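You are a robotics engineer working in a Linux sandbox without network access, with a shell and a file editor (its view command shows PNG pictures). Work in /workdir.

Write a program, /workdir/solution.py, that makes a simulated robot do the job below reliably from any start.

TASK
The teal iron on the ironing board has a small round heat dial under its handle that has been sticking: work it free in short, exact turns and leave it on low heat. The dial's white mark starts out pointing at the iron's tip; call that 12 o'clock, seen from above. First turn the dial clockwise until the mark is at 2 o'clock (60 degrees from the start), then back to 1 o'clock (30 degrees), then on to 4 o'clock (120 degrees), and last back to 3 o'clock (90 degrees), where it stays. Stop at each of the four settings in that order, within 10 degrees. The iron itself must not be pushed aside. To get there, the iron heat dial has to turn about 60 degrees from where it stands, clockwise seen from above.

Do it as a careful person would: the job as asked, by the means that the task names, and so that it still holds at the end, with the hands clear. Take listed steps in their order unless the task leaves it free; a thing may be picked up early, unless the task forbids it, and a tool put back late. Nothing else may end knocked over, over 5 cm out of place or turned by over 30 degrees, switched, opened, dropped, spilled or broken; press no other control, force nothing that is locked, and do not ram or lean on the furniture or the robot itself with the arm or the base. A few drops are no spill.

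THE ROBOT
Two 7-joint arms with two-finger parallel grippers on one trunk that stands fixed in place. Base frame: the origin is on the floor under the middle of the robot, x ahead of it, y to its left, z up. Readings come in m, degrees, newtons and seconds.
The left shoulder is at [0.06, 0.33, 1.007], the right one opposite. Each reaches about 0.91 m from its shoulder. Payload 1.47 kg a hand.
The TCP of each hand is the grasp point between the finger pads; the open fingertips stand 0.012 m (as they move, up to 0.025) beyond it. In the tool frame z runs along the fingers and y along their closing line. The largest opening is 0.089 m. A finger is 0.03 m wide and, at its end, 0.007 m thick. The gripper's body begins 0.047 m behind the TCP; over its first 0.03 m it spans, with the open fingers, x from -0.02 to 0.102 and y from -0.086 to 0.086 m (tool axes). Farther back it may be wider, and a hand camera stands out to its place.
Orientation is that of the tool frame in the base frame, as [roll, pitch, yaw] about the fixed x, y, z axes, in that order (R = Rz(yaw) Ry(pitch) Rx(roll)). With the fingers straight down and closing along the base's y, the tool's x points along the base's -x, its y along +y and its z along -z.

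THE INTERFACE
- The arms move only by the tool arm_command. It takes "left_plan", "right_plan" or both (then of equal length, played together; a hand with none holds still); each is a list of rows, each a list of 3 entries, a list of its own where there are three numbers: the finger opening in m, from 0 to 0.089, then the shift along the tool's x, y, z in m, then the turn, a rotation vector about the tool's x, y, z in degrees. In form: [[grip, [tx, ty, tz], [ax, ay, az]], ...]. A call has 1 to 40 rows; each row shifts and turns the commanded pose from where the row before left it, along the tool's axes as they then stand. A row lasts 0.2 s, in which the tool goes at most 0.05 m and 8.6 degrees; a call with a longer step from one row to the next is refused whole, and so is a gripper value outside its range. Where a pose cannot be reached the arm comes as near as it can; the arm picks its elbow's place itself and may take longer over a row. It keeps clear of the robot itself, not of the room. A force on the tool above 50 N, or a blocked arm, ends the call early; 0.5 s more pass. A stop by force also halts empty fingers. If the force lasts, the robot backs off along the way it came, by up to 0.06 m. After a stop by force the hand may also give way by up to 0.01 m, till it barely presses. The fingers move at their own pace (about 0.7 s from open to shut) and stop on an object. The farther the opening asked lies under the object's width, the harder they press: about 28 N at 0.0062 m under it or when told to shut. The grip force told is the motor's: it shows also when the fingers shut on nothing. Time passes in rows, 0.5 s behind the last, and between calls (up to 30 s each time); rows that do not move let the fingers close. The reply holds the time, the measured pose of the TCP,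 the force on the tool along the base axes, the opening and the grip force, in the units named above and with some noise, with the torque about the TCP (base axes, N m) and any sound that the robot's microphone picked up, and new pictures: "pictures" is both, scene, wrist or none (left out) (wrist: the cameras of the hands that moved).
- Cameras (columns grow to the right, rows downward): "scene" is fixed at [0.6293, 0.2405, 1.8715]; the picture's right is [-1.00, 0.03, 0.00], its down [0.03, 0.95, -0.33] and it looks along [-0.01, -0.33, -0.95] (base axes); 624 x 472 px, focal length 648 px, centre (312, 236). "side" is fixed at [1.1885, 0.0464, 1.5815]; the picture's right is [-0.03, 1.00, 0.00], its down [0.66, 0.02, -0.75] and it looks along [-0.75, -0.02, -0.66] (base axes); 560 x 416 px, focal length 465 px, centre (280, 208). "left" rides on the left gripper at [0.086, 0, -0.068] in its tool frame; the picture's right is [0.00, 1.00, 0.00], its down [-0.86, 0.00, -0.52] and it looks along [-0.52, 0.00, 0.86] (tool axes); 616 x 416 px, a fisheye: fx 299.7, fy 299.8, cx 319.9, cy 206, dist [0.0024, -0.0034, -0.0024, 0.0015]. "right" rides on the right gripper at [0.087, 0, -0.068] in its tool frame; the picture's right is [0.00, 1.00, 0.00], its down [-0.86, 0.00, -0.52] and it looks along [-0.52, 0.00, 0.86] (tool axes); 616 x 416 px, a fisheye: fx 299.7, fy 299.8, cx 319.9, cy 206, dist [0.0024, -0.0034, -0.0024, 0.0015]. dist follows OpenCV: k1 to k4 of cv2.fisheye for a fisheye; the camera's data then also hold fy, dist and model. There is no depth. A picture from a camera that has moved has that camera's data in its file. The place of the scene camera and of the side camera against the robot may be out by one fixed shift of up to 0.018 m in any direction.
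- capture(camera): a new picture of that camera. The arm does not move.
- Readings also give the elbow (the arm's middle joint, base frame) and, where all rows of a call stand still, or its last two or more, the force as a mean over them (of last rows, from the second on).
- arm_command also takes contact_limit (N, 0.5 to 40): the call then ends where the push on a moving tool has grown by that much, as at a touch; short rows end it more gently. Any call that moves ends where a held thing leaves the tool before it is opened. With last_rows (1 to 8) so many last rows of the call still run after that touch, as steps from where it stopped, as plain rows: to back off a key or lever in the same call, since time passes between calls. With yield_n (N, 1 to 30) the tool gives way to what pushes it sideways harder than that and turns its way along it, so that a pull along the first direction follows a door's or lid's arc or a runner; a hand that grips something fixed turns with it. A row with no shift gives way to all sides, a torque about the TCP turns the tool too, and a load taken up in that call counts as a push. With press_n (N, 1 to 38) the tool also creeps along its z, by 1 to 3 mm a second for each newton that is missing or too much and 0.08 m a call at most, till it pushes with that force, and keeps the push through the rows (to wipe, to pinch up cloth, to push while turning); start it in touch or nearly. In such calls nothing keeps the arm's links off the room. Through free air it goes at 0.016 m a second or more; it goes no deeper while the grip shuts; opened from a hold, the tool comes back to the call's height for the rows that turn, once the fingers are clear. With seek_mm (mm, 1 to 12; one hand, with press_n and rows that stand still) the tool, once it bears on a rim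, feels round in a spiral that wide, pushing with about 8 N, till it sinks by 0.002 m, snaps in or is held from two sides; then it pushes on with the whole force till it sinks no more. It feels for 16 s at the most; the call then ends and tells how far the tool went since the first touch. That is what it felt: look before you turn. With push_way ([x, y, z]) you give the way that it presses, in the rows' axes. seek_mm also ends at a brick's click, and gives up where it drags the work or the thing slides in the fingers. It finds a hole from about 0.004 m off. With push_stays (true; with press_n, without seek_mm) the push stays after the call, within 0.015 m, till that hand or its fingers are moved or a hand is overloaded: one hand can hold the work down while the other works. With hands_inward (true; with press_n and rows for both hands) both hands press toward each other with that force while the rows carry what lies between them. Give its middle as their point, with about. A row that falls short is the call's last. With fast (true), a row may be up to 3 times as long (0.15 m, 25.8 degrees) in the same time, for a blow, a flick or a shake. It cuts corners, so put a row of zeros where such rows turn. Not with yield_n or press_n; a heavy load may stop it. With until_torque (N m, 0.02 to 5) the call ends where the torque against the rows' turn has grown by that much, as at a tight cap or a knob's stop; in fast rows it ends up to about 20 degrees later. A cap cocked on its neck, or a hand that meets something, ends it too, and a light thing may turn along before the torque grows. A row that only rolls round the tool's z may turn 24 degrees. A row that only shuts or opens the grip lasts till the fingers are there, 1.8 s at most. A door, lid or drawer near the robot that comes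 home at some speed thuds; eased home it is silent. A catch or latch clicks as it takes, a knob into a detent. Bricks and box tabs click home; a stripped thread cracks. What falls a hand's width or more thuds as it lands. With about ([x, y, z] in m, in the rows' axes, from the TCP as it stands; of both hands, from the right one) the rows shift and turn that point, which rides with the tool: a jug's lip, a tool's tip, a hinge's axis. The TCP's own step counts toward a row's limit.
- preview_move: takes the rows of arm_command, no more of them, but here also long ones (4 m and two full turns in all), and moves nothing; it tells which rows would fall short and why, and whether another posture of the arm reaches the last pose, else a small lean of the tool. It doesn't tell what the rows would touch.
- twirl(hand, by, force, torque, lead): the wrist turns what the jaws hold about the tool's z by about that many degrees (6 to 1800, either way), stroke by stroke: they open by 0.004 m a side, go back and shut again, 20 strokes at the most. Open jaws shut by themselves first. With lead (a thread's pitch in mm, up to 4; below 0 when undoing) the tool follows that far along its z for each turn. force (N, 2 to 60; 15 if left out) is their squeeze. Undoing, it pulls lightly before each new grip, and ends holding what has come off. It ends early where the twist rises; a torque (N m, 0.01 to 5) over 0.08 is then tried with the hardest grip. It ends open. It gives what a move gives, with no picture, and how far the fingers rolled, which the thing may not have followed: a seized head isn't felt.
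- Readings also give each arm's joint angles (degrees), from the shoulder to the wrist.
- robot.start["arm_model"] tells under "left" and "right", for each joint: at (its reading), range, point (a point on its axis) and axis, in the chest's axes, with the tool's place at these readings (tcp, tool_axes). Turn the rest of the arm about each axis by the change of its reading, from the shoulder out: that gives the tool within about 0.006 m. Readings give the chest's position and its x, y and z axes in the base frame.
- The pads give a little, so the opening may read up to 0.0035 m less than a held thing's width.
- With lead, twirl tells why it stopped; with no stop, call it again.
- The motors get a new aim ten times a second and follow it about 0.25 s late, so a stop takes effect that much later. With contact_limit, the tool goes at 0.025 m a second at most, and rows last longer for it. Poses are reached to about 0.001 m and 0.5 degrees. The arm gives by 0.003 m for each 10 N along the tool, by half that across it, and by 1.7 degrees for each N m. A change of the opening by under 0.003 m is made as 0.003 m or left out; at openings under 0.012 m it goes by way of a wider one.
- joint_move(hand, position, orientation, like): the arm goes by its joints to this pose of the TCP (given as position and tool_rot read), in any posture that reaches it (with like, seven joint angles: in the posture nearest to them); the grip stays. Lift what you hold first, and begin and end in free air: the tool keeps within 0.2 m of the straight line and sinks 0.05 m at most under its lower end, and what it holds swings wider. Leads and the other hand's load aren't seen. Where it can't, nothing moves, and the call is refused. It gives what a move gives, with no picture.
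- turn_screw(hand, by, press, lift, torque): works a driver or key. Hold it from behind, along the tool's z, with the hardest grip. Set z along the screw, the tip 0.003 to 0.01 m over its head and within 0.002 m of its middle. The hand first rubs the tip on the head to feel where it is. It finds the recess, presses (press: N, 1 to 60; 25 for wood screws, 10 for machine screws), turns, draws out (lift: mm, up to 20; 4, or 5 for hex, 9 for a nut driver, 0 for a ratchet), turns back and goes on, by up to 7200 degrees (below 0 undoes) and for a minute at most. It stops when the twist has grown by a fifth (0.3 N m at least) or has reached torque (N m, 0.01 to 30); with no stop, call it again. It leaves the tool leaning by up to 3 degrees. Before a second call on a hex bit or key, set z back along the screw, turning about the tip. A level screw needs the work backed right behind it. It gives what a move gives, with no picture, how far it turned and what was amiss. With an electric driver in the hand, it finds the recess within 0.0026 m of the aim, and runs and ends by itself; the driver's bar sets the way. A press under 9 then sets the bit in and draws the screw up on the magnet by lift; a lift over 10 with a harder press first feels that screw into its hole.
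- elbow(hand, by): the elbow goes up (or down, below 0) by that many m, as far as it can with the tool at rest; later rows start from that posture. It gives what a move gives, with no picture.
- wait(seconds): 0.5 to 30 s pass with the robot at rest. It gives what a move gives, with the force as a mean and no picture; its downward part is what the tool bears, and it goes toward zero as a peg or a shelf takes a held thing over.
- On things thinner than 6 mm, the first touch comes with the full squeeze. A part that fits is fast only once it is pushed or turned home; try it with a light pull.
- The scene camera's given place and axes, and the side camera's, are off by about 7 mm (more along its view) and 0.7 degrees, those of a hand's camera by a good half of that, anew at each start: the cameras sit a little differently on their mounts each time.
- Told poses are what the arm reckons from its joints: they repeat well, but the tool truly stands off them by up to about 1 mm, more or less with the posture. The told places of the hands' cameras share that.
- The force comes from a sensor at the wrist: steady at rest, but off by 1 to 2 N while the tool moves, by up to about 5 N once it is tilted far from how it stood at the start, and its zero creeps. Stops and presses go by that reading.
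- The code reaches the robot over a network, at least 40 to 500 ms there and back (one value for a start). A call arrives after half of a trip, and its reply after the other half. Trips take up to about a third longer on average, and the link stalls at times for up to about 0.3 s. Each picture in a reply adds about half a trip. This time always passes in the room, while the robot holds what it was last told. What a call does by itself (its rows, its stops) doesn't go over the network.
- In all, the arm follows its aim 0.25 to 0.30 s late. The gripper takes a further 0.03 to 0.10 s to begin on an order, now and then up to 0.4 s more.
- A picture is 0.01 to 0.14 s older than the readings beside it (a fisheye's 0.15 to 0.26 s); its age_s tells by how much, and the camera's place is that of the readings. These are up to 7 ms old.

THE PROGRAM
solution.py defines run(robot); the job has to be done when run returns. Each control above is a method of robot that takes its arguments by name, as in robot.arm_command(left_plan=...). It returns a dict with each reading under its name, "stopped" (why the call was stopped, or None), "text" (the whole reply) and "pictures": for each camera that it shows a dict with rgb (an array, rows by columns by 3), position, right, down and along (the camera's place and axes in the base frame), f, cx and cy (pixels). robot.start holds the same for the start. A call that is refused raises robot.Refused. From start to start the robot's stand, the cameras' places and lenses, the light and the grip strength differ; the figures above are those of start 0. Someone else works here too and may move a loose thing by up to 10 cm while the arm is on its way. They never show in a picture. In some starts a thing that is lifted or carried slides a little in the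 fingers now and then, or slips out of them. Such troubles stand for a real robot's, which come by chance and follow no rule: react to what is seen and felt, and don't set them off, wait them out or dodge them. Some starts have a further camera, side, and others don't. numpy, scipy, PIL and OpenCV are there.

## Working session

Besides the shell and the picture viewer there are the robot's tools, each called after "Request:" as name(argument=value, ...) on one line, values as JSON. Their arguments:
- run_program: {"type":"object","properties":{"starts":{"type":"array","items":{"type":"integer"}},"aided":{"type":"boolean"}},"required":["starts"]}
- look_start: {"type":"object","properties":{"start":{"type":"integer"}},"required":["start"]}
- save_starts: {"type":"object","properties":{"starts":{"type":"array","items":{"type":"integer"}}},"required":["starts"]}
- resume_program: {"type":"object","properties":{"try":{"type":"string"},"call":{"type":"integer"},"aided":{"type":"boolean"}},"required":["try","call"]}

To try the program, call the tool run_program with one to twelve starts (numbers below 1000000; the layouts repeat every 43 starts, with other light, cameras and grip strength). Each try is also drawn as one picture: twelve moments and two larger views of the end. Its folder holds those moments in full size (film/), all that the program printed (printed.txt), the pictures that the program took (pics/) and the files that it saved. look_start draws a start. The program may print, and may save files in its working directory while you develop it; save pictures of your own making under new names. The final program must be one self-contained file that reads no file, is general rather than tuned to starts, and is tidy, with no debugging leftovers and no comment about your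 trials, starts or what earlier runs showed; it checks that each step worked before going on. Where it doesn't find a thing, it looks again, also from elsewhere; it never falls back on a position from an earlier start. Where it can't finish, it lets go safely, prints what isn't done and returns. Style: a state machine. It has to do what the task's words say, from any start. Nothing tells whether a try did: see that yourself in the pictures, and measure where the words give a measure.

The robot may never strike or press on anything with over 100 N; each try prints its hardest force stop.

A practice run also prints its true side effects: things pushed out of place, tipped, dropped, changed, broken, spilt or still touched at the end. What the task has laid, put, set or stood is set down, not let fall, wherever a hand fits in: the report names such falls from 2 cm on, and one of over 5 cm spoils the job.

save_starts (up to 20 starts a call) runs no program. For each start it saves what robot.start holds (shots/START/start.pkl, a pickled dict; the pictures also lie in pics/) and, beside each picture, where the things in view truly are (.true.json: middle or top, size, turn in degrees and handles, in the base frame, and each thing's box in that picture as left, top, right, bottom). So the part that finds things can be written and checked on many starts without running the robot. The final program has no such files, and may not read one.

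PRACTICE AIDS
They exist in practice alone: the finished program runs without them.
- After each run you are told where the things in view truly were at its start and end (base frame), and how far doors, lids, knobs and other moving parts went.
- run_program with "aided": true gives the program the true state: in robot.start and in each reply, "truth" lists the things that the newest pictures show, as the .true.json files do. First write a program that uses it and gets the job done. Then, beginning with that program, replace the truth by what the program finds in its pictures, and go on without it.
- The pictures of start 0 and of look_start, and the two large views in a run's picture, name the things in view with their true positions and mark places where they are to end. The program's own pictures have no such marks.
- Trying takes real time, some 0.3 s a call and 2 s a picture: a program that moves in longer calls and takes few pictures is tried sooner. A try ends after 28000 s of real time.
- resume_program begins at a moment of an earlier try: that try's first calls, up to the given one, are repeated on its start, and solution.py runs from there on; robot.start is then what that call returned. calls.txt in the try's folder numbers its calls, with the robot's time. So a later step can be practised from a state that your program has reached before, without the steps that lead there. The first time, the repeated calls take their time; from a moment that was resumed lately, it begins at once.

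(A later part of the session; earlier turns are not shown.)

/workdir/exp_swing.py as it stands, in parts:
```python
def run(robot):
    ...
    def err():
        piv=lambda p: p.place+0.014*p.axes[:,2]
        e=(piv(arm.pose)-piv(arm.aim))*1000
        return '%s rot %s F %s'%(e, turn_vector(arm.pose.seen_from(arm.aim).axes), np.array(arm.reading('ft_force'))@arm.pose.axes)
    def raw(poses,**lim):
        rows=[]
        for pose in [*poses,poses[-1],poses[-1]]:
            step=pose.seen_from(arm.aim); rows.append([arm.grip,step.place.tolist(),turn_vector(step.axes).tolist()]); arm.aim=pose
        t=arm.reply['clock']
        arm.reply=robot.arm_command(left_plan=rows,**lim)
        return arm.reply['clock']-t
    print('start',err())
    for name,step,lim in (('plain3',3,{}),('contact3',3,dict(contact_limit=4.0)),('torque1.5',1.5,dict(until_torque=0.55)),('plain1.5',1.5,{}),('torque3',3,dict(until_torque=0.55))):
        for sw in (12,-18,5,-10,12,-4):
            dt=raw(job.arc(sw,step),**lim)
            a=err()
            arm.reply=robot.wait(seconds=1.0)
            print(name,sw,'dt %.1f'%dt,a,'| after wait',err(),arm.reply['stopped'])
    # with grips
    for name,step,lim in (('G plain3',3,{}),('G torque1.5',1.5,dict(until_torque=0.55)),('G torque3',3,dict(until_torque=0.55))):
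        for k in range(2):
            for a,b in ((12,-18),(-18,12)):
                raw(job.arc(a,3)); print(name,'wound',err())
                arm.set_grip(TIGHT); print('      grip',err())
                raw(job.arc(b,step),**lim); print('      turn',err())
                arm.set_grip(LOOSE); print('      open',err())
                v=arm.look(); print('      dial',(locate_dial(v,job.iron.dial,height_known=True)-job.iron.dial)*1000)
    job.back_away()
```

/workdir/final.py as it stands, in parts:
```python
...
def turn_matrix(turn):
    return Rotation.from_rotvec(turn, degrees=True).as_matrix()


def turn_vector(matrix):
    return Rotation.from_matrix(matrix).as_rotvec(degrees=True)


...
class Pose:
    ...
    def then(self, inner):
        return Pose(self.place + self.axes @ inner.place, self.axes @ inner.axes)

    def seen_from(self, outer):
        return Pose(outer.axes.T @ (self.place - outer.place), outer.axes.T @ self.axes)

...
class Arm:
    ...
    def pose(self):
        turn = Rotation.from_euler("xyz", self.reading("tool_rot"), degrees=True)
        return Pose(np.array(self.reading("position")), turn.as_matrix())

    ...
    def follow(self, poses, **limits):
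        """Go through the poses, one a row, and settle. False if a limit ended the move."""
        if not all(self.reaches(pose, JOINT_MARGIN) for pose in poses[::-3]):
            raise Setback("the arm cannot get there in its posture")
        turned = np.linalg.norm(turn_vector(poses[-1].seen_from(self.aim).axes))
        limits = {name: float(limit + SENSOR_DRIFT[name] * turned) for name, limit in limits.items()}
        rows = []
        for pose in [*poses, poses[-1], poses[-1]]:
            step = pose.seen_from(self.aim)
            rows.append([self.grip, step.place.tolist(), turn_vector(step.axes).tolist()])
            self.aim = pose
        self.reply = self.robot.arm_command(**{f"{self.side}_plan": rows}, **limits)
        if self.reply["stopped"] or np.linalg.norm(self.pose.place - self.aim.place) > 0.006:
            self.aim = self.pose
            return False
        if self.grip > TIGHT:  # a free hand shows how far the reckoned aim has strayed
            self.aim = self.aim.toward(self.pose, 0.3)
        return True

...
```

```bash
cd /workdir && cut -c1-150 runs/013_start121/printed.txt; cut -c1-150 runs/013_start111/printed.txt | head -34; sed -n 18,30p runs/013_start121/calls.txt | cut -c1-700
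```

```text
start [ 0.3  0.2 -0.1] rot [0.2 0.1 0. ] F [0.5 1.5 0.7]
plain3 12 dt 2.3 [ 0.6  0.1 -0.4] rot [0.  0.2 0.1] F [0.6 1.  0.4] | after wait [ 0.6  0.1 -0.4] rot [0.  0.2 0.1] F [0.5 1.1 0.4] None
plain3 -18 dt 3.3 [ 0.2  0.8 -0.6] rot [ 0.1 -0.2  0. ] F [0.5 1.4 1.1] | after wait [ 0.1  0.6 -0.6] rot [ 0.  -0.2  0. ] F [0.6 1.6 0.9] None
plain3 5 dt 2.7 [ 0.2  0.6 -0.1] rot [-0.2  0.1  0.1] F [0.6 1.4 0.8] | after wait [ 0.3  0.5 -0.1] rot [-0.2  0.1  0.1] F [0.5 1.4 0.7] None
plain3 -10 dt 2.3 [0.6 1.1 0.1] rot [-0.1 -0.1  0. ] F [0.6 1.3 1. ] | after wait [0.5 1.  0.2] rot [-0.1 -0.1  0.1] F [0.7 1.8 0.9] None
plain3 12 dt 2.7 [-0.2  0.7 -0.4] rot [0.  0.2 0.1] F [0.6 1.3 0.4] | after wait [-0.2  0.7 -0.5] rot [-0.1  0.2  0.1] F [0.5 1.2 0.5] None
plain3 -4 dt 2.3 [-0.2  0.9 -0.3] rot [0.2 0.1 0.1] F [0.6 1.4 0.7] | after wait [-0.2  1.  -0.2] rot [0.2 0.1 0.1] F [0.6 1.5 0.7] None
contact3 12 dt 2.3 [0.1 0.9 0.1] rot [-0.1  0.2  0.1] F [0.4 1.5 0.7] | after wait [0.2 1.  0.1] rot [-0.1  0.2  0.1] F [0.4 1.4 0.5] None
contact3 -18 dt 3.3 [-0.2  1.5 -0. ] rot [ 0.1 -0.2 -0.1] F [0.5 1.4 1.4] | after wait [-0.2  1.4 -0. ] rot [ 0.1 -0.2 -0.1] F [0.6 1.3 1.5] None
contact3 5 dt 2.7 [-0.1  1.1 -0.2] rot [-0.2  0.1 -0. ] F [0.5 1.3 0.6] | after wait [-0.1  1.1 -0.2] rot [-0.2  0.1 -0. ] F [0.6 1.2 0.6] None
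contact3 -10 dt 2.3 [-0.1  1.4  0. ] rot [ 0.1  0.  -0.1] F [0.5 1.4 1.1] | after wait [-0.1  1.4  0. ] rot [ 0.2  0.  -0.1] F [0.6 1.5 0.8] None
contact3 12 dt 2.7 [-0.7  0.8  0.1] rot [-0.2  0.   0.1] F [0.5 1.1 0.7] | after wait [-0.6  0.9  0.1] rot [-0.2  0.   0.1] F [0.6 1.  0.6] None
contact3 -4 dt 2.3 [-0.4  1.6  0.7] rot [ 0.  -0.1  0.1] F [0.7 1.4 0.7] | after wait [-0.4  1.4  0.7] rot [-0.1 -0.1  0.1] F [0.6 1.3 0.8] None
torque1.5 12 dt 3.3 [-0.6  0.8  0. ] rot [-0.4  0.1  0.1] F [0.5 1.3 0.4] | after wait [-0.6  0.9 -0.2] rot [-0.4  0.   0.1] F [0.7 1.1 0.4] None
torque1.5 -18 dt 5.3 [-1.4  1.2 -0.1] rot [-0.1 -0.2 -0.1] F [0.7 1.4 1.1] | after wait [-1.5  1.2 -0.1] rot [ 0.  -0.2 -0.1] F [0.6 1.2 1. ] None
torque1.5 5 dt 4.3 [-2.1  0.3 -0.5] rot [-0.2  0.1 -0.1] F [0.8 1.1 0.5] | after wait [-2.1  0.2 -0.5] rot [-0.2  0.1 -0.1] F [0.8 1.2 0.6] None
torque1.5 -10 dt 3.3 [-2.1 -0.1 -0. ] rot [ 0.  -0.1 -0.1] F [0.8 1.1 1. ] | after wait [-2.2 -0.2 -0. ] rot [ 0.  -0.1 -0.1] F [0.7 1.2 0.9] None
torque1.5 12 dt 4.1 [-2.6  0.1 -0.3] rot [-0.1 -0.3  0.2] F [0.9 1.  0.3] | after wait [-2.6  0.  -0.4] rot [-0.2 -0.3  0.2] F [0.9 0.9 0.4] None
torque1.5 -4 dt 3.3 [-2.2  0.  -0.5] rot [ 0.3 -0.3 -0. ] F [0.7 1.1 0.9] | after wait [-2.2  0.  -0.5] rot [ 0.3 -0.3 -0. ] F [0.7 1.2 0.8] None
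plain1.5 12 dt 3.3 [-3.  -0.3 -0.2] rot [-0.2 -0.1  0. ] F [0.6 1.1 0.5] | after wait [-3.  -0.3 -0.2] rot [-0.2 -0.1  0. ] F [0.6 1.1 0.5] None
plain1.5 -18 dt 5.3 [-3.5 -0.5 -0.3] rot [ 0.1 -0.2 -0. ] F [0.6 1.2 1.1] | after wait [-3.6 -0.7 -0.4] rot [ 0.1 -0.2 -0. ] F [0.6 1.2 1.1] None
plain1.5 5 dt 4.3 [-3.7 -1.4 -0.3] rot [-0.2  0.   0.1] F [0.6 1.1 0.6] | after wait [-3.7 -1.3 -0.3] rot [-0.1  0.   0.1] F [0.5 1.1 0.9] None
plain1.5 -10 dt 3.3 [-4.6 -1.8  0.4] rot [ 0.1 -0.2  0. ] F [0.7 1.2 0.9] | after wait [-4.7 -1.8  0.3] rot [ 0.1 -0.2  0. ] F [0.5 1.3 1. ] None
plain1.5 12 dt 4.1 [-5.1 -2.2  0. ] rot [-0.1  0.1  0.1] F [0.4 1.1 0.8] | after wait [-5.  -2.1  0.1] rot [-0.1  0.1  0.1] F [0.4 1.1 0.7] None
plain1.5 -4 dt 3.3 [-5.2 -1.5 -0. ] rot [-0.1 -0.1  0.1] F [0.5 1.4 1. ] | after wait [-5.3 -1.5 -0. ] rot [ 0.  -0.1  0.1] F [0.6 0.9 1.2] None
torque3 12 dt 2.3 [-4.9 -1.4 -0.3] rot [0.1 0.1 0.1] F [0.5 1.2 0.9] | after wait [-4.9 -1.5 -0.1] rot [0.2 0.1 0.1] F [0.4 1.2 0.7] None
torque3 -18 dt 3.3 [-5.  -1.6 -0.2] rot [ 0.3 -0.2  0.1] F [0.8 1.2 1.3] | after wait [-5.  -1.6 -0.1] rot [ 0.3 -0.2  0.1] F [0.7 1.2 1.3] None
torque3 5 dt 2.7 [-5.5 -1.4 -0.2] rot [ 0.1 -0.  -0. ] F [0.4 1.4 0.7] | after wait [-5.4 -1.2 -0.2] rot [0. 0. 0.] F [0.5 1.2 0.7] None
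torque3 -10 dt 2.3 [-5.  -1.5  0.1] rot [ 0.  -0.3  0. ] F [0.6 1.3 1.1] | after wait [-5.  -1.6  0. ] rot [ 0.1 -0.3  0. ] F [0.8 1.4 1. ] None
torque3 12 dt 2.7 [-5.5 -1.5  0. ] rot [0.2 0.  0.3] F [0.5 1.1 0.9] | after wait [-5.5 -1.4  0. ] rot [0.2 0.  0.3] F [0.6 1.3 0.8] None
torque3 -4 dt 2.3 [-5.3 -1.  -0. ] rot [-0.1 -0.1  0.3] F [0.7 1.3 0.8] | after wait [-5.4 -1.1 -0. ] rot [ 0.  -0.1  0.3] F [0.6 1.4 1.1] None
G plain3 wound [-5.6 -0.7  0. ] rot [0.  0.1 0.3] F [0.5 1.3 0.7]
      grip [-4.5  2.2  0.3] rot [0.7 0.1 0.3] F [ 0.8 -2.2  0.1]
      turn [-6.2 -2.8  0.5] rot [-0.4  0.   0. ] F [2.5 4.2 0.2]
      open [-5.3 -0.8  0. ] rot [0.1 0.  0. ] F [0.6 1.4 1.4]
Traceback (most recent call last):
  File "solution.py", line 791, in run
    v=arm.look(); print('      dial',(locate_dial(v,job.iron.dial,height_known=True)-job.iron.dial)*1000)
                                      ~~~~~~~~~~~^^^^^^^^^^^^^^^^^^^^^^^^^^^^^^^^^^^
  File "solution.py", line 355, in locate_dial
    raise Setback("the dial is not to be seen where it should be")
<run_path>.Setback: the dial is not to be seen where it should be
start [ 0.4 -0.4 -0.1] rot [ 0.1 -0.1  0.1] F [-0.1  0.1 -0.1]
plain3 12 dt 2.3 [0.1 0.6 0.1] rot [-0.2  0.1  0.1] F [-0.   0.2 -0.1] | after wait [0.1 0.3 0.1] rot [-0.2  0.1  0.1] F [-0.3  0.1 -0.2] None
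plain3 -18 dt 3.3 [0.2 0.6 0. ] rot [-0.   0.1  0.1] F [-0.4 -0.4  0.2] | after wait [0.2 0.6 0. ] rot [-0.   0.1  0.1] F [-0.4 -0.3  0.2] None
plain3 5 dt 2.7 [-0.   0.5 -0.2] rot [-0.3  0.2  0.1] F [-0.  -0.4 -0.3] | after wait [ 0.1  0.6 -0.2] rot [-0.2  0.2  0.1] F [-0.1 -0.2 -0.3] None
plain3 -10 dt 2.3 [0.1 0.7 0.2] rot [-0.1  0.   0.1] F [-0.2 -0.1 -0.1] | after wait [0.1 0.7 0.1] rot [-0.2  0.   0.1] F [-0.1 -0.1  0.1] None
plain3 12 dt 2.7 [0.1 0.7 0.2] rot [-0.5  0.2  0.1] F [-0.5 -0.6  0.2] | after wait [0.2 0.7 0.2] rot [-0.4  0.2  0.1] F [-0.5 -0.6  0.2] None
plain3 -4 dt 2.3 [-0.1  1.4 -0.2] rot [-0.2  0.1  0.1] F [-0.5 -0.4 -0. ] | after wait [-0.1  1.1 -0.1] rot [-0.2  0.1  0.1] F [-0.5 -0.4 -0. ] None
contact3 12 dt 2.3 [0.2 0.4 0.5] rot [-0.3  0.2  0.1] F [-0.3 -0.1 -0. ] | after wait [0.2 0.4 0.4] rot [-0.3  0.2  0.1] F [-0.3 -0.1  0. ] None
contact3 -18 dt 3.3 [0.2 1.1 0.1] rot [-0.2 -0.2  0. ] F [-0.1 -0.3 -0.3] | after wait [0.1 1.  0.1] rot [-0.2 -0.2  0. ] F [-0.1 -0.4 -0.3] None
contact3 5 dt 2.7 [-0.6  0.8  0.3] rot [-0.3  0.   0.1] F [-0.2  0.  -0.4] | after wait [-0.4  1.   0.2] rot [-0.3  0.   0.1] F [-0.3 -0.  -0.4] None
contact3 -10 dt 2.3 [-0.2  1.7  0.3] rot [-0.  -0.1  0.1] F [-0.4 -0.4  0. ] | after wait [-0.2  1.7  0.3] rot [-0.  -0.1  0.1] F [-0.4 -0.3  0.1] Non
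contact3 12 dt 2.7 [-0.5  0.7 -0.5] rot [-0.2  0.2  0.1] F [-0.2  0.3 -0.1] | after wait [-0.4  0.9 -0.4] rot [-0.3  0.2  0.1] F [-0.2  0.1 -0.1] None
contact3 -4 dt 2.3 [-0.6  1.6  0.1] rot [-0.2  0.  -0. ] F [-0.2 -0.1 -0.1] | after wait [-0.7  1.5  0.2] rot [-0.2  0.  -0. ] F [-0.2 -0.1 -0.1] None
torque1.5 12 dt 3.3 [-1.2  0.8  0.3] rot [-0.6  0.1 -0. ] F [-0.1 -0.   0. ] | after wait [-1.2  0.8  0.2] rot [-0.6  0.1 -0. ] F [-0.1 -0.  -0.1] Non
torque1.5 -18 dt 5.3 [-1.3  0.6 -0.2] rot [-0.2  0.2  0.2] F [-0.1 -0.2  0.1] | after wait [-1.4  0.5 -0.2] rot [-0.2  0.2  0.2] F [-0.1 -0.2  0.1] No
torque1.5 5 dt 4.3 [-2.6 -0.5 -0.2] rot [-0.5  0.   0.2] F [-0.3 -0.7 -0.1] | after wait [-2.6 -0.4 -0.2] rot [-0.5  0.   0.2] F [-0.3 -0.6  0. ] None
torque1.5 -10 dt 3.3 [-2.9 -0.3 -0.3] rot [-0.5  0.   0.2] F [-0.3 -0.4  0.2] | after wait [-3.  -0.3 -0.2] rot [-0.5  0.   0.2] F [-0.4 -0.4  0. ] No
torque1.5 12 dt 4.1 [-2.9 -0.6  0.4] rot [-0.3  0.2  0.2] F [-0.1  0.1 -0.2] | after wait [-2.9 -0.6  0.4] rot [-0.3  0.2  0.2] F [-0.1  0.2 -0.1] Non
torque1.5 -4 dt 3.2 [-3.2  0.   0.3] rot [-0.   0.   0.1] F [-0.3  0.1 -0.2] | after wait [-3.2  0.   0.3] rot [-0.   0.   0.2] F [-0.4  0.1 -0.2] Non
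plain1.5 12 dt 3.3 [-3.3 -0.4  0.1] rot [-0.3  0.1  0.2] F [-0.4  0.3 -0.1] | after wait [-3.3 -0.3  0.1] rot [-0.3  0.1  0.2] F [-0.3  0.2 -0.2] None
plain1.5 -18 dt 5.3 [-3.5 -1.1 -0.3] rot [-0.3  0.   0.2] F [-0.3  0.1 -0.3] | after wait [-3.6 -1.2 -0.2] rot [-0.3  0.   0.2] F [-0.3  0.  -0.1] Non
plain1.5 5 dt 4.3 [-4.5 -1.7  0.2] rot [-0.2  0.2  0.3] F [-0.3  0.2 -0.1] | after wait [-4.5 -1.6  0.2] rot [-0.2  0.2  0.3] F [-0.3  0.1 -0.1] None
plain1.5 -10 dt 3.3 [-4.9 -1.9 -0.1] rot [-0.2  0.   0.2] F [-0.4 -0.2  0.1] | after wait [-4.9 -2.   0.1] rot [-0.2  0.   0.2] F [-0.1 -0.1 -0.2] Non
plain1.5 12 dt 4.1 [-5.6 -1.8 -0.2] rot [-0.3  0.2  0.4] F [-0.3 -0.  -0.1] | after wait [-5.6 -1.8 -0.2] rot [-0.3  0.2  0.4] F [-0.3  0.  -0.2] None
plain1.5 -4 dt 3.3 [-5.1 -1.6 -0.5] rot [-0.3  0.   0.4] F [-0.1  0.1 -0.2] | after wait [-5.1 -1.6 -0.5] rot [-0.3  0.   0.4] F [-0.1  0.2 -0.1] None
torque3 12 dt 2.3 [-5.4 -2.1  0.4] rot [-0.1  0.2  0.4] F [-0.2 -0.1 -0.2] | after wait [-5.3 -2.1  0.4] rot [-0.2  0.2  0.4] F [-0.1 -0.1 -0.2] None
torque3 -18 dt 3.3 [-4.9 -1.3  0.2] rot [-0.2 -0.1  0.4] F [ 0.3 -1.1  0. ] | after wait [-4.9 -1.3  0.2] rot [-0.1 -0.1  0.4] F [-0.  -1.1 -0.1] None
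torque3 5 dt 2.7 [-5.3 -1.5 -0.2] rot [-0.4  0.3  0.5] F [-0.3  0.5 -0.1] | after wait [-5.2 -1.4 -0.1] rot [-0.4  0.3  0.5] F [-0.4  0.6 -0. ] None
torque3 -10 dt 2.4 [-5.2 -1.4  0.1] rot [0.2 0.1 0.4] F [-0.4 -0.6 -0.3] | after wait [-5.2 -1.5  0.2] rot [0.2 0.1 0.4] F [-0.6 -0.9  0. ] None
torque3 12 dt 2.7 [-5.7 -1.8 -0.1] rot [-0.4  0.4  0.5] F [-0.1  0.2 -0.6] | after wait [-5.6 -1.7 -0. ] rot [-0.4  0.4  0.5] F [-0.1  0.2 -0.6] None
torque3 -4 dt 2.3 [-5.7 -1.1  0.3] rot [-0.4  0.2  0.4] F [ 0.1 -0.1 -0.2] | after wait [-5.7 -1.2  0.4] rot [-0.4  0.2  0.4] F [ 0.1 -0.1 -0.2] None
G plain3 wound [-5.2 -1.7  0.2] rot [0.1 0.4 0.4] F [-0.  -0.  -0.4]
      grip [-4.   2.   0.2] rot [0.3 0.4 0.4] F [ 0.  -3.3  2. ]
      turn [-6.7 -3.4  1. ] rot [-0.6  0.   0.1] F [ 2.   2.7 -0. ]
18 27.3 s capture
19 30.4 s arm_command
20 32.8 s arm_command
21 34.2 s arm_command
22 36.5 s arm_command
23 38.2 s wait
24 41.5 s arm_command
25 43.2 s wait
26 45.9 s arm_command
27 47.6 s wait
28 49.9 s arm_command
29 51.6 s wait
30 54.3 s arm_command
```

```bash
cd /workdir && python - <<'EOF'
s=open('final.py').read()
old="""            step = pose.seen_from(self.aim)
            rows.append([self.grip, step.place.tolist(), turn_vector(step.axes).tolist()])
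            self.aim = pose
"""
new="""            step = pose.seen_from(self.aim)
            shift, turn = step.place.round(4), turn_vector(step.axes).round(1)  # the robot's resolution
            rows.append([self.grip, shift.tolist(), turn.tolist()])
            self.aim = self.aim.then(Pose(shift, turn_matrix(turn)))
"""
assert old in s
open('final.py','w').write(s.replace(old,new))
e=open('exp_swing.py').read()
e=e.replace("step=pose.seen_from(arm.aim); rows.append([arm.grip,step.place.tolist(),turn_vector(step.axes).tolist()]); arm.aim=pose",
 "step=pose.seen_from(arm.aim); a,b=step.place.round(4),turn_vector(step.axes).round(1); rows.append([arm.grip,a.tolist(),b.tolist()]); arm.aim=arm.aim.then(Pose(a,turn_matrix(b)))")
e=e.replace("(('plain3',3,{}),('contact3',3,dict(contact_limit=4.0)),('torque1.5',1.5,dict(until_torque=0.55)),('plain1.5',1.5,{}),('torque3',3,dict(until_torque=0.55)))","(('contact3',3,dict(contact_limit=4.0)),('torque1.5',1.5,dict(until_torque=0.55)),('plain1.5',1.5,{}))")
e=e.replace("            arm.reply=robot.wait(seconds=1.0)\n","").replace(",'| after wait',err()","")
e=e.replace("('G plain3',3,{}),('G torque1.5'","('G torque1.5'")
open('exp_swing.py','w').write(e)
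EOF
cat final.py exp_swing.py > solution.py
```

```text
(no output)
```

Request:
run_program(starts=[121,111], aided=true)

```text
start 121: the program ran to its end; ended at 187 s after 82 calls; force stops 0; side effects: none; picture: runs/014_start121/film.png
truly, at the start (base frame, m): iron heat dial middle [0.758, 0.112, 0.939], turned to 0.0 degrees (shut 0.0, open 270.0); iron middle [0.748, 0.101, 0.936], turned 45.0 degrees; linen cloth middle [0.297, 0.553, 0.88], its own corners [[0.321, 0.316, 0.88], [0.524, 0.515, 0.88], [0.273, 0.778, 0.88], [0.071, 0.579, 0.88]], 100% lying open
truly, at the end (base frame, m): iron heat dial middle [0.758, 0.111, 0.939], turned to 0.0 degrees (shut 0.0, open 270.0); iron middle [0.748, 0.101, 0.936], turned 45.0 degrees; ironing board middle [0.354, 0.495, 0.439], turned 135.0 degrees; linen cloth middle [0.297, 0.553, 0.88], its own corners [[0.321, 0.316, 0.88], [0.524, 0.515, 0.88], [0.273, 0.778, 0.88], [0.071, 0.579, 0.88]], 100% lying open
truly, parts that move: iron heat dial turns from 0 (shut) to 270 (open) degrees: 0 at the start, 0 to 30 on the way, 0 at the end
one
plain1.5 12 dt 4.1 [-0.4 -0.  -0.4] rot [-0.1 -0.1  0. ] F [0.7 1.  0.6] None
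plain1.5 -4 dt 3.3 [ 0.3  0.3 -0.4] rot [-0.1 -0.2 -0. ] F [0.7 1.3 0.7] None
G torque1.5 wound [ 0.1 -0.1  0.3] rot [-0.2 -0.1  0. ] F [0.7 1.  0.5]
      grip [ 0.2 -0.   0.2] rot [-0.  -0.1 -0.1] F [0.7 1.  0.7]
      turn [-0.1  0.  -0.1] rot [ 0.1 -0.4 -0.2] F [1.3 1.1 0.9]
      open [-0.2  0.  -0.1] rot [ 0.  -0.4 -0.2] F [0.8 1.2 0.9]
      dial [-0.2  0.1 -0. ]
G torque1.5 wound [-0.2  0.  -0.1] rot [ 0.  -0.4 -0.2] F [0.8 1.4 1.1]
      grip [-0.2  0.  -0.1] rot [ 0.  -0.4 -0.2] F [0.8 1.3 0.7]
      turn [0.  0.2 0.1] rot [-0.1  0.1  0.2] F [0.6 1.5 0.8]
      open [-0.   0.1  0.1] rot [-0.2  0.1  0.2] F [0.6 0.9 0.6]
      dial [0.4 0.2 0. ]
G torque1.5 wound [-0.   0.1  0.1] rot [-0.2  0.1  0.2] F [0.6 0.8 0.5]
      grip [-0.   0.1  0.1] rot [-0.2  0.1  0.1] F [0.6 0.9 0.6]
      turn [-0.5  0.2 -0.2] rot [ 0.  -0.3 -0.1] F [1.  0.8 1.1]
      open [-0.4  0.2 -0.2] rot [ 0.  -0.3 -0.1] F [0.7 1.4 1. ]
      dial [-0.3  0.1 -0. ]
G torque1.5 wound [-0.5  0.2 -0.2] rot [ 0.  -0.3 -0.1] F [0.9 1.3 1.2]
      grip [-0.6  0.2 -0.2] rot [-0.1 -0.3 -0.1] F [0.8 1.2 1.4]
      turn [-0.   0.1  0.2] rot [-0.2 -0.1  0.2] F [0.5 0.4 1.6]
      open [-0.1  0.1  0.3] rot [ 0.3 -0.1  0.2] F [0.4 1.  0.5]
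      dial [0.6 0.1 0. ]
G torque3 wound [-0.1  0.1  0.2] rot [ 0.2 -0.1  0.2] F [0.5 0.9 0.6]
      grip [-0.1  0.1  0.2] rot [ 0.2 -0.1  0.2] F [0.5 1.  0.6]
      turn [-0.3  0.3  0.2] rot [ 0.2 -0.2 -0.2] F [1.  0.4 1.6]
      open [-0.4  0.3  0.2] rot [ 0.2 -0.2 -0.2] F [0.6 1.3 1.4]
      dial [-0.1 -0.2 -0. ]
G torque3 wound [-0.4  0.3  0.2] rot [ 0.2 -0.2 -0.2] F [0.7 1.5 1.4]
      grip [-0.4  0.3  0.2] rot [ 0.2 -0.2 -0.2] F [0.5 1.2 1.4]
      turn [-0.2 -0.   0.3] rot [-0.3 -0.2  0.3] F [2.5 2.1 0.3]
      open [-0.  -0.1 -0.1] rot [ 0.2 -0.2  0.2] F [0.4 1.3 0.8]
      dial [0.4 0.1 0. ]
G torque3 wound [-0.  -0.1 -0.2] rot [ 0.2 -0.2  0.2] F [0.3 1.4 0.7]
      grip [-0.  -0.1 -0.1] rot [ 0.2 -0.2  0.2] F [0.3 1.1 0.8]
      turn [-0.3  0.1 -0.1] rot [ 0.1  0.  -0.1] F [0.9 0.7 1.1]
      open [-0.3  0.1 -0.1] rot [ 0.   0.  -0.1] F [0.4 1.3 1.4]
      dial [-0.1 -0.2 -0. ]
G torque3 wound [-0.3  0.1 -0.1] rot [ 0.   0.  -0.1] F [0.5 1.5 1.3]
      grip [-0.3  0.2 -0.1] rot [ 0.   0.  -0.1] F [0.4 1.3 1.3]
      turn [-0.3  0.1  0.1] rot [-0.3 -0.1  0.2] F [0.6 1.7 1. ]
      open [-0.3  0.1  0.2] rot [ 0.3 -0.1  0.2] F [0.5 1.2 0.6]
      dial [ 0.3  0.1 -0. ]

start 111: the program ran to its end; ended at 184 s after 82 calls; force stops 0; side effects: none; picture: runs/014_start111/film.png
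truly, at the start (base frame, m): iron heat dial middle [0.758, 0.112, 0.939], turned to 0.0 degrees (shut 0.0, open 270.0); iron middle [0.748, 0.101, 0.936], turned 45.0 degrees
truly, at the end (base frame, m): iron heat dial middle [0.758, 0.111, 0.939], turned to 0.0 degrees (shut 0.0, open 270.0); iron middle [0.748, 0.101, 0.936], turned 45.0 degrees; ironing board middle [0.354, 0.495, 0.439], turned 135.0 degrees; linen cloth middle [0.297, 0.553, 0.88], its own corners [[0.321, 0.316, 0.88], [0.524, 0.515, 0.88], [0.273, 0.778, 0.88], [0.071, 0.579, 0.88]], 100% lying open
truly, parts that move: iron heat dial turns from 0 (shut) to 270 (open) degrees: 0 at the start, 0 to 29.7 on the way, 0 at the end
3 [-0.3 -0.6 -0.2] rot [ 0.2 -0.2  0. ] F [ 0.1 -0.2  0.1] None
G torque1.5 wound [-0.2 -0.5 -0.5] rot [-0.2  0.  -0. ] F [-0.1 -0.3 -0.1]
      grip [-0.1 -0.3 -0.4] rot [-0.1  0.  -0. ] F [-0.2 -0.4 -0. ]
      turn [-0.  -0.3 -0.3] rot [ 0.1 -0.3 -0.2] F [ 0.1 -1.1  0.3]
      open [-0.  -0.3 -0.3] rot [ 0.2 -0.3 -0.2] F [-0.2 -0.3 -0.1]
      dial [-0.  -0.3  0. ]
G torque1.5 wound [-0.  -0.3 -0.3] rot [ 0.1 -0.3 -0.2] F [-0.1 -0.4 -0. ]
      grip [-0.  -0.3 -0.3] rot [ 0.1 -0.3 -0.2] F [-0.1 -0.4 -0. ]
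      turn [-0.1 -0.3 -0.1] rot [-0.2  0.   0.1] F [ 0.1 -0.2  0.5]
      open [-0.1 -0.2 -0.1] rot [-0.2  0.   0.1] F [ 0.1 -0.3 -0.1]
      dial [ 0.2 -0.2  0. ]
G torque1.5 wound [-0.1 -0.2 -0.1] rot [-0.2  0.   0.1] F [-0.  -0.3 -0.2]
      grip [-0.1 -0.2 -0.1] rot [-0.2  0.   0.1] F [ 0.1 -0.3 -0.1]
      turn [-0.2 -0.4 -0.3] rot [ 0.1 -0.3 -0.1] F [-0.1 -0.8 -0.2]
      open [-0.1 -0.5 -0.3] rot [ 0.2 -0.3 -0.1] F [-0.2 -0.  -0.2]
      dial [-0.  -0.6  0. ]
G torque1.5 wound [-0.2 -0.5 -0.3] rot [ 0.1 -0.3 -0.1] F [-0.2 -0.  -0.2]
      grip [-0.1 -0.4 -0.3] rot [ 0.2 -0.3 -0.1] F [-0.2 -0.  -0.2]
      turn [-0.1 -0.2 -0.2] rot [-0.2  0.   0.2] F [-0.1  0.4  0.5]
      open [-0.1 -0.2 -0.2] rot [-0.1  0.   0.2] F [-0.2  0.1 -0.1]
      dial [ 0.4 -0.2  0. ]
G torque3 wound [-0.1 -0.2 -0.2] rot [-0.2  0.   0.2] F [-0.3  0.  -0.2]
      grip [-0.1 -0.2 -0.2] rot [-0.1  0.   0.2] F [-0.3  0.1 -0.2]
      turn [-0.2 -0.1 -0.3] rot [ 0.1  0.  -0.2] F [-0.3 -0.9 -0.1]
      open [-0.2 -0.2 -0.3] rot [ 0.1  0.  -0.2] F [-0.2 -0.   0. ]
      dial [-0.  -0.5  0. ]
G torque3 wound [-0.2 -0.2 -0.3] rot [ 0.1  0.  -0.2] F [-0.2 -0.   0. ]
      grip [-0.2 -0.1 -0.3] rot [ 0.1  0.  -0.2] F [-0.2 -0.1  0.1]
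      turn [-0.4 -0.4  0.2] rot [-0.3  0.3  0.2] F [-0.1  1.2 -0.3]
      open [-0.5 -0.4  0.3] rot [0.2 0.2 0.2] F [-0.   0.  -0.2]
      dial [ 0.3 -0.5  0. ]
G torque3 wound [-0.4 -0.4  0.2] rot [0.2 0.2 0.2] F [-0.   0.2 -0.3]
      grip [-0.5 -0.4  0.2] rot [0.1 0.3 0.2] F [ 0.1  0.1 -0.3]
      turn [-0.5  0.1  0.2] rot [ 0.3  0.2 -0.1] F [ 0.2 -1.1 -0.6]
      open [-0.1 -0.2  0.2] rot [-0.1  0.2 -0.1] F [ 0.1  0.  -0. ]
      dial [-0.2 -0.6  0. ]
G torque3 wound [-0.1 -0.2  0.2] rot [-0.2  0.2 -0.1] F [ 0.3  0.  -0.1]
      grip [-0.2 -0.3  0.2] rot [-0.2  0.2 -0.1] F [ 0.1 -0.1 -0. ]
      turn [-0.2 -0.5  0.2] rot [-0.4  0.1  0.1] F [-0.1 -0.6  0.4]
      open [-0.2 -0.4  0.3] rot [0.2 0.1 0.1] F [-0.  -0.2 -0.3]
      dial [ 0.2 -0.4  0. ]
```

```bash
cd /workdir && cut -c1-150 runs/014_start121/printed.txt; cut -c1-150 runs/014_start111/printed.txt
```

```text
start [-0.3 -0.3 -0.2] rot [-0.  -0.1 -0.2] F [0.5 1.2 0.7]
contact3 12 dt 2.3 [-0.  -0.2 -0.1] rot [-0.  -0.2  0.2] F [0.6 1.2 0.5] None
contact3 -18 dt 3.3 [-0.3 -0.  -0.3] rot [-0.1 -0.2  0. ] F [0.7 1.5 1.2] None
contact3 5 dt 2.7 [-0.1 -0.  -0.2] rot [-0.1 -0.2  0.1] F [0.7 1.3 0.5] None
contact3 -10 dt 2.3 [-0.3  0.1  0. ] rot [ 0.2 -0.3  0.1] F [0.6 1.4 0.8] None
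contact3 12 dt 2.8 [ 0.1 -0.2 -0.5] rot [-0.2  0.   0.1] F [0.5 1.2 0.6] None
contact3 -4 dt 2.3 [-0.1  0.1 -0.3] rot [-0.  -0.2  0. ] F [0.7 1.5 0.7] None
torque1.5 12 dt 3.3 [-0.9 -0.2 -0.1] rot [-0.2 -0.1  0.2] F [0.4 1.4 0.5] None
torque1.5 -18 dt 5.3 [-0.3  0.2 -0.5] rot [ 0.2 -0.5 -0. ] F [0.6 1.5 1.3] None
torque1.5 5 dt 4.3 [-0.6 -0.1 -0.6] rot [-0.  0. -0.] F [0.5 1.4 0.6] None
torque1.5 -10 dt 3.4 [-0.1  0.3 -0. ] rot [ 0.  -0.2 -0. ] F [0.6 1.4 0.9] None
torque1.5 12 dt 4.1 [-0.3  0.3 -0.5] rot [-0.2 -0.   0. ] F [0.4 1.3 0.4] None
torque1.5 -4 dt 3.3 [-0.2  0.8  0.1] rot [ 0.1 -0.2 -0. ] F [0.4 1.4 0.9] None
plain1.5 12 dt 3.3 [ 0.   0.4 -0.7] rot [-0.1 -0.1  0.1] F [0.4 1.2 0.6] None
plain1.5 -18 dt 5.3 [-0.2  0.4  0. ] rot [-0.1 -0.4 -0.1] F [0.5 1.4 1.3] None
plain1.5 5 dt 4.3 [-0.1  0.3 -0.1] rot [-0.2 -0.1 -0. ] F [0.5 1.2 0.8] None
plain1.5 -10 dt 3.4 [-0.4  0.2 -0.3] rot [ 0.1 -0.3 -0.1] F [0.8 1.3 1. ] None
plain1.5 12 dt 4.1 [-0.4 -0.  -0.4] rot [-0.1 -0.1  0. ] F [0.7 1.  0.6] None
plain1.5 -4 dt 3.3 [ 0.3  0.3 -0.4] rot [-0.1 -0.2 -0. ] F [0.7 1.3 0.7] None
G torque1.5 wound [ 0.1 -0.1  0.3] rot [-0.2 -0.1  0. ] F [0.7 1.  0.5]
      grip [ 0.2 -0.   0.2] rot [-0.  -0.1 -0.1] F [0.7 1.  0.7]
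      turn [-0.1  0.  -0.1] rot [ 0.1 -0.4 -0.2] F [1.3 1.1 0.9]
      open [-0.2  0.  -0.1] rot [ 0.  -0.4 -0.2] F [0.8 1.2 0.9]
      dial [-0.2  0.1 -0. ]
G torque1.5 wound [-0.2  0.  -0.1] rot [ 0.  -0.4 -0.2] F [0.8 1.4 1.1]
      grip [-0.2  0.  -0.1] rot [ 0.  -0.4 -0.2] F [0.8 1.3 0.7]
      turn [0.  0.2 0.1] rot [-0.1  0.1  0.2] F [0.6 1.5 0.8]
      open [-0.   0.1  0.1] rot [-0.2  0.1  0.2] F [0.6 0.9 0.6]
      dial [0.4 0.2 0. ]
G torque1.5 wound [-0.   0.1  0.1] rot [-0.2  0.1  0.2] F [0.6 0.8 0.5]
      grip [-0.   0.1  0.1] rot [-0.2  0.1  0.1] F [0.6 0.9 0.6]
      turn [-0.5  0.2 -0.2] rot [ 0.  -0.3 -0.1] F [1.  0.8 1.1]
      open [-0.4  0.2 -0.2] rot [ 0.  -0.3 -0.1] F [0.7 1.4 1. ]
      dial [-0.3  0.1 -0. ]
G torque1.5 wound [-0.5  0.2 -0.2] rot [ 0.  -0.3 -0.1] F [0.9 1.3 1.2]
      grip [-0.6  0.2 -0.2] rot [-0.1 -0.3 -0.1] F [0.8 1.2 1.4]
      turn [-0.   0.1  0.2] rot [-0.2 -0.1  0.2] F [0.5 0.4 1.6]
      open [-0.1  0.1  0.3] rot [ 0.3 -0.1  0.2] F [0.4 1.  0.5]
      dial [0.6 0.1 0. ]
G torque3 wound [-0.1  0.1  0.2] rot [ 0.2 -0.1  0.2] F [0.5 0.9 0.6]
      grip [-0.1  0.1  0.2] rot [ 0.2 -0.1  0.2] F [0.5 1.  0.6]
      turn [-0.3  0.3  0.2] rot [ 0.2 -0.2 -0.2] F [1.  0.4 1.6]
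      open [-0.4  0.3  0.2] rot [ 0.2 -0.2 -0.2] F [0.6 1.3 1.4]
      dial [-0.1 -0.2 -0. ]
G torque3 wound [-0.4  0.3  0.2] rot [ 0.2 -0.2 -0.2] F [0.7 1.5 1.4]
      grip [-0.4  0.3  0.2] rot [ 0.2 -0.2 -0.2] F [0.5 1.2 1.4]
      turn [-0.2 -0.   0.3] rot [-0.3 -0.2  0.3] F [2.5 2.1 0.3]
      open [-0.  -0.1 -0.1] rot [ 0.2 -0.2  0.2] F [0.4 1.3 0.8]
      dial [0.4 0.1 0. ]
G torque3 wound [-0.  -0.1 -0.2] rot [ 0.2 -0.2  0.2] F [0.3 1.4 0.7]
      grip [-0.  -0.1 -0.1] rot [ 0.2 -0.2  0.2] F [0.3 1.1 0.8]
      turn [-0.3  0.1 -0.1] rot [ 0.1  0.  -0.1] F [0.9 0.7 1.1]
      open [-0.3  0.1 -0.1] rot [ 0.   0.  -0.1] F [0.4 1.3 1.4]
      dial [-0.1 -0.2 -0. ]
G torque3 wound [-0.3  0.1 -0.1] rot [ 0.   0.  -0.1] F [0.5 1.5 1.3]
      grip [-0.3  0.2 -0.1] rot [ 0.   0.  -0.1] F [0.4 1.3 1.3]
      turn [-0.3  0.1  0.1] rot [-0.3 -0.1  0.2] F [0.6 1.7 1. ]
      open [-0.3  0.1  0.2] rot [ 0.3 -0.1  0.2] F [0.5 1.2 0.6]
      dial [ 0.3  0.1 -0. ]
start [-0.4 -0.3 -0. ] rot [-0.1 -0.3 -0. ] F [-0.7 -0.2 -0.1]
contact3 12 dt 2.3 [ 0.5 -0.7 -0.2] rot [-0.1  0.1 -0. ] F [-0.4 -0.3  0.1] None
contact3 -18 dt 3.3 [ 0.   0.2 -0.4] rot [-0.1 -0.2 -0.1] F [-0.5  0.2  0.1] None
contact3 5 dt 2.7 [-0.2 -0.6 -0.1] rot [0.  0.  0.1] F [-0.3 -0.2 -0.1] None
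contact3 -10 dt 2.3 [ 0.2 -0.2  0.4] rot [ 0.2 -0.1 -0. ] F [-0.3 -0.2 -0.3] None
contact3 12 dt 2.7 [ 0.3 -0.2  0.3] rot [0.  0.2 0.1] F [-0.1  0.3  0.1] None
contact3 -4 dt 2.3 [ 0.1 -0.3 -0. ] rot [-0.1  0.   0. ] F [-0.7 -0.2 -0.3] None
torque1.5 12 dt 3.3 [ 0.1 -0.2  0. ] rot [-0.1  0.1  0. ] F [-0.6 -0.1 -0.3] None
torque1.5 -18 dt 5.3 [-0.1 -0.2 -0.3] rot [-0.2 -0.2 -0.1] F [-0.4 -0.2  0.1] None
torque1.5 5 dt 4.3 [-0.1 -0.6 -0.2] rot [-0.2 -0.1  0. ] F [-0.3 -0.2 -0.1] None
torque1.5 -10 dt 3.3 [ 0.3 -0.5 -0.2] rot [ 0.2 -0.2 -0. ] F [-0.5 -0.1 -0.3] None
torque1.5 12 dt 4.1 [-0.   0.1 -0.6] rot [0. 0. 0.] F [-0.4  0.1 -0.5] None
torque1.5 -4 dt 3.3 [-0.2 -0.5  0.2] rot [ 0.2 -0.2 -0.1] F [-0.4 -0.  -0.6] None
plain1.5 12 dt 3.3 [ 0.1 -0.7  0.2] rot [ 0.  -0.2 -0.1] F [-0.2  0.  -0.4] None
plain1.5 -18 dt 5.3 [-0.  -0.7 -0.6] rot [ 0.1 -0.3  0. ] F [-0.  -0.3 -0.1] None
plain1.5 5 dt 4.3 [-0.1  0.1 -0.4] rot [-0.1 -0.1  0.2] F [-0.2 -0.2 -0.3] None
plain1.5 -10 dt 3.3 [-0.3 -0.1  0. ] rot [-0.1 -0.3  0.1] F [-0.4  0.1 -0.3] None
plain1.5 12 dt 4.1 [-0.2 -0.6  0.2] rot [0.1 0.  0.1] F [-0.5 -0.3 -0.1] None
plain1.5 -4 dt 3.3 [-0.3 -0.6 -0.2] rot [ 0.2 -0.2  0. ] F [ 0.1 -0.2  0.1] None
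G torque1.5 wound [-0.2 -0.5 -0.5] rot [-0.2  0.  -0. ] F [-0.1 -0.3 -0.1]
      grip [-0.1 -0.3 -0.4] rot [-0.1  0.  -0. ] F [-0.2 -0.4 -0. ]
      turn [-0.  -0.3 -0.3] rot [ 0.1 -0.3 -0.2] F [ 0.1 -1.1  0.3]
      open [-0.  -0.3 -0.3] rot [ 0.2 -0.3 -0.2] F [-0.2 -0.3 -0.1]
      dial [-0.  -0.3  0. ]
G torque1.5 wound [-0.  -0.3 -0.3] rot [ 0.1 -0.3 -0.2] F [-0.1 -0.4 -0. ]
      grip [-0.  -0.3 -0.3] rot [ 0.1 -0.3 -0.2] F [-0.1 -0.4 -0. ]
      turn [-0.1 -0.3 -0.1] rot [-0.2  0.   0.1] F [ 0.1 -0.2  0.5]
      open [-0.1 -0.2 -0.1] rot [-0.2  0.   0.1] F [ 0.1 -0.3 -0.1]
      dial [ 0.2 -0.2  0. ]
G torque1.5 wound [-0.1 -0.2 -0.1] rot [-0.2  0.   0.1] F [-0.  -0.3 -0.2]
      grip [-0.1 -0.2 -0.1] rot [-0.2  0.   0.1] F [ 0.1 -0.3 -0.1]
      turn [-0.2 -0.4 -0.3] rot [ 0.1 -0.3 -0.1] F [-0.1 -0.8 -0.2]
      open [-0.1 -0.5 -0.3] rot [ 0.2 -0.3 -0.1] F [-0.2 -0.  -0.2]
      dial [-0.  -0.6  0. ]
G torque1.5 wound [-0.2 -0.5 -0.3] rot [ 0.1 -0.3 -0.1] F [-0.2 -0.  -0.2]
      grip [-0.1 -0.4 -0.3] rot [ 0.2 -0.3 -0.1] F [-0.2 -0.  -0.2]
      turn [-0.1 -0.2 -0.2] rot [-0.2  0.   0.2] F [-0.1  0.4  0.5]
      open [-0.1 -0.2 -0.2] rot [-0.1  0.   0.2] F [-0.2  0.1 -0.1]
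      dial [ 0.4 -0.2  0. ]
G torque3 wound [-0.1 -0.2 -0.2] rot [-0.2  0.   0.2] F [-0.3  0.  -0.2]
      grip [-0.1 -0.2 -0.2] rot [-0.1  0.   0.2] F [-0.3  0.1 -0.2]
      turn [-0.2 -0.1 -0.3] rot [ 0.1  0.  -0.2] F [-0.3 -0.9 -0.1]
      open [-0.2 -0.2 -0.3] rot [ 0.1  0.  -0.2] F [-0.2 -0.   0. ]
      dial [-0.  -0.5  0. ]
G torque3 wound [-0.2 -0.2 -0.3] rot [ 0.1  0.  -0.2] F [-0.2 -0.   0. ]
      grip [-0.2 -0.1 -0.3] rot [ 0.1  0.  -0.2] F [-0.2 -0.1  0.1]
      turn [-0.4 -0.4  0.2] rot [-0.3  0.3  0.2] F [-0.1  1.2 -0.3]
      open [-0.5 -0.4  0.3] rot [0.2 0.2 0.2] F [-0.   0.  -0.2]
      dial [ 0.3 -0.5  0. ]
G torque3 wound [-0.4 -0.4  0.2] rot [0.2 0.2 0.2] F [-0.   0.2 -0.3]
      grip [-0.5 -0.4  0.2] rot [0.1 0.3 0.2] F [ 0.1  0.1 -0.3]
      turn [-0.5  0.1  0.2] rot [ 0.3  0.2 -0.1] F [ 0.2 -1.1 -0.6]
      open [-0.1 -0.2  0.2] rot [-0.1  0.2 -0.1] F [ 0.1  0.  -0. ]
      dial [-0.2 -0.6  0. ]
G torque3 wound [-0.1 -0.2  0.2] rot [-0.2  0.2 -0.1] F [ 0.3  0.  -0.1]
      grip [-0.2 -0.3  0.2] rot [-0.2  0.2 -0.1] F [ 0.1 -0.1 -0. ]
      turn [-0.2 -0.5  0.2] rot [-0.4  0.1  0.1] F [-0.1 -0.6  0.4]
      open [-0.2 -0.4  0.3] rot [0.2 0.1 0.1] F [-0.  -0.2 -0.3]
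      dial [ 0.2 -0.4  0. ]
```

```bash
cd /workdir && cat final.py logwrap.py > solution.py
```

```text
(no output)
```

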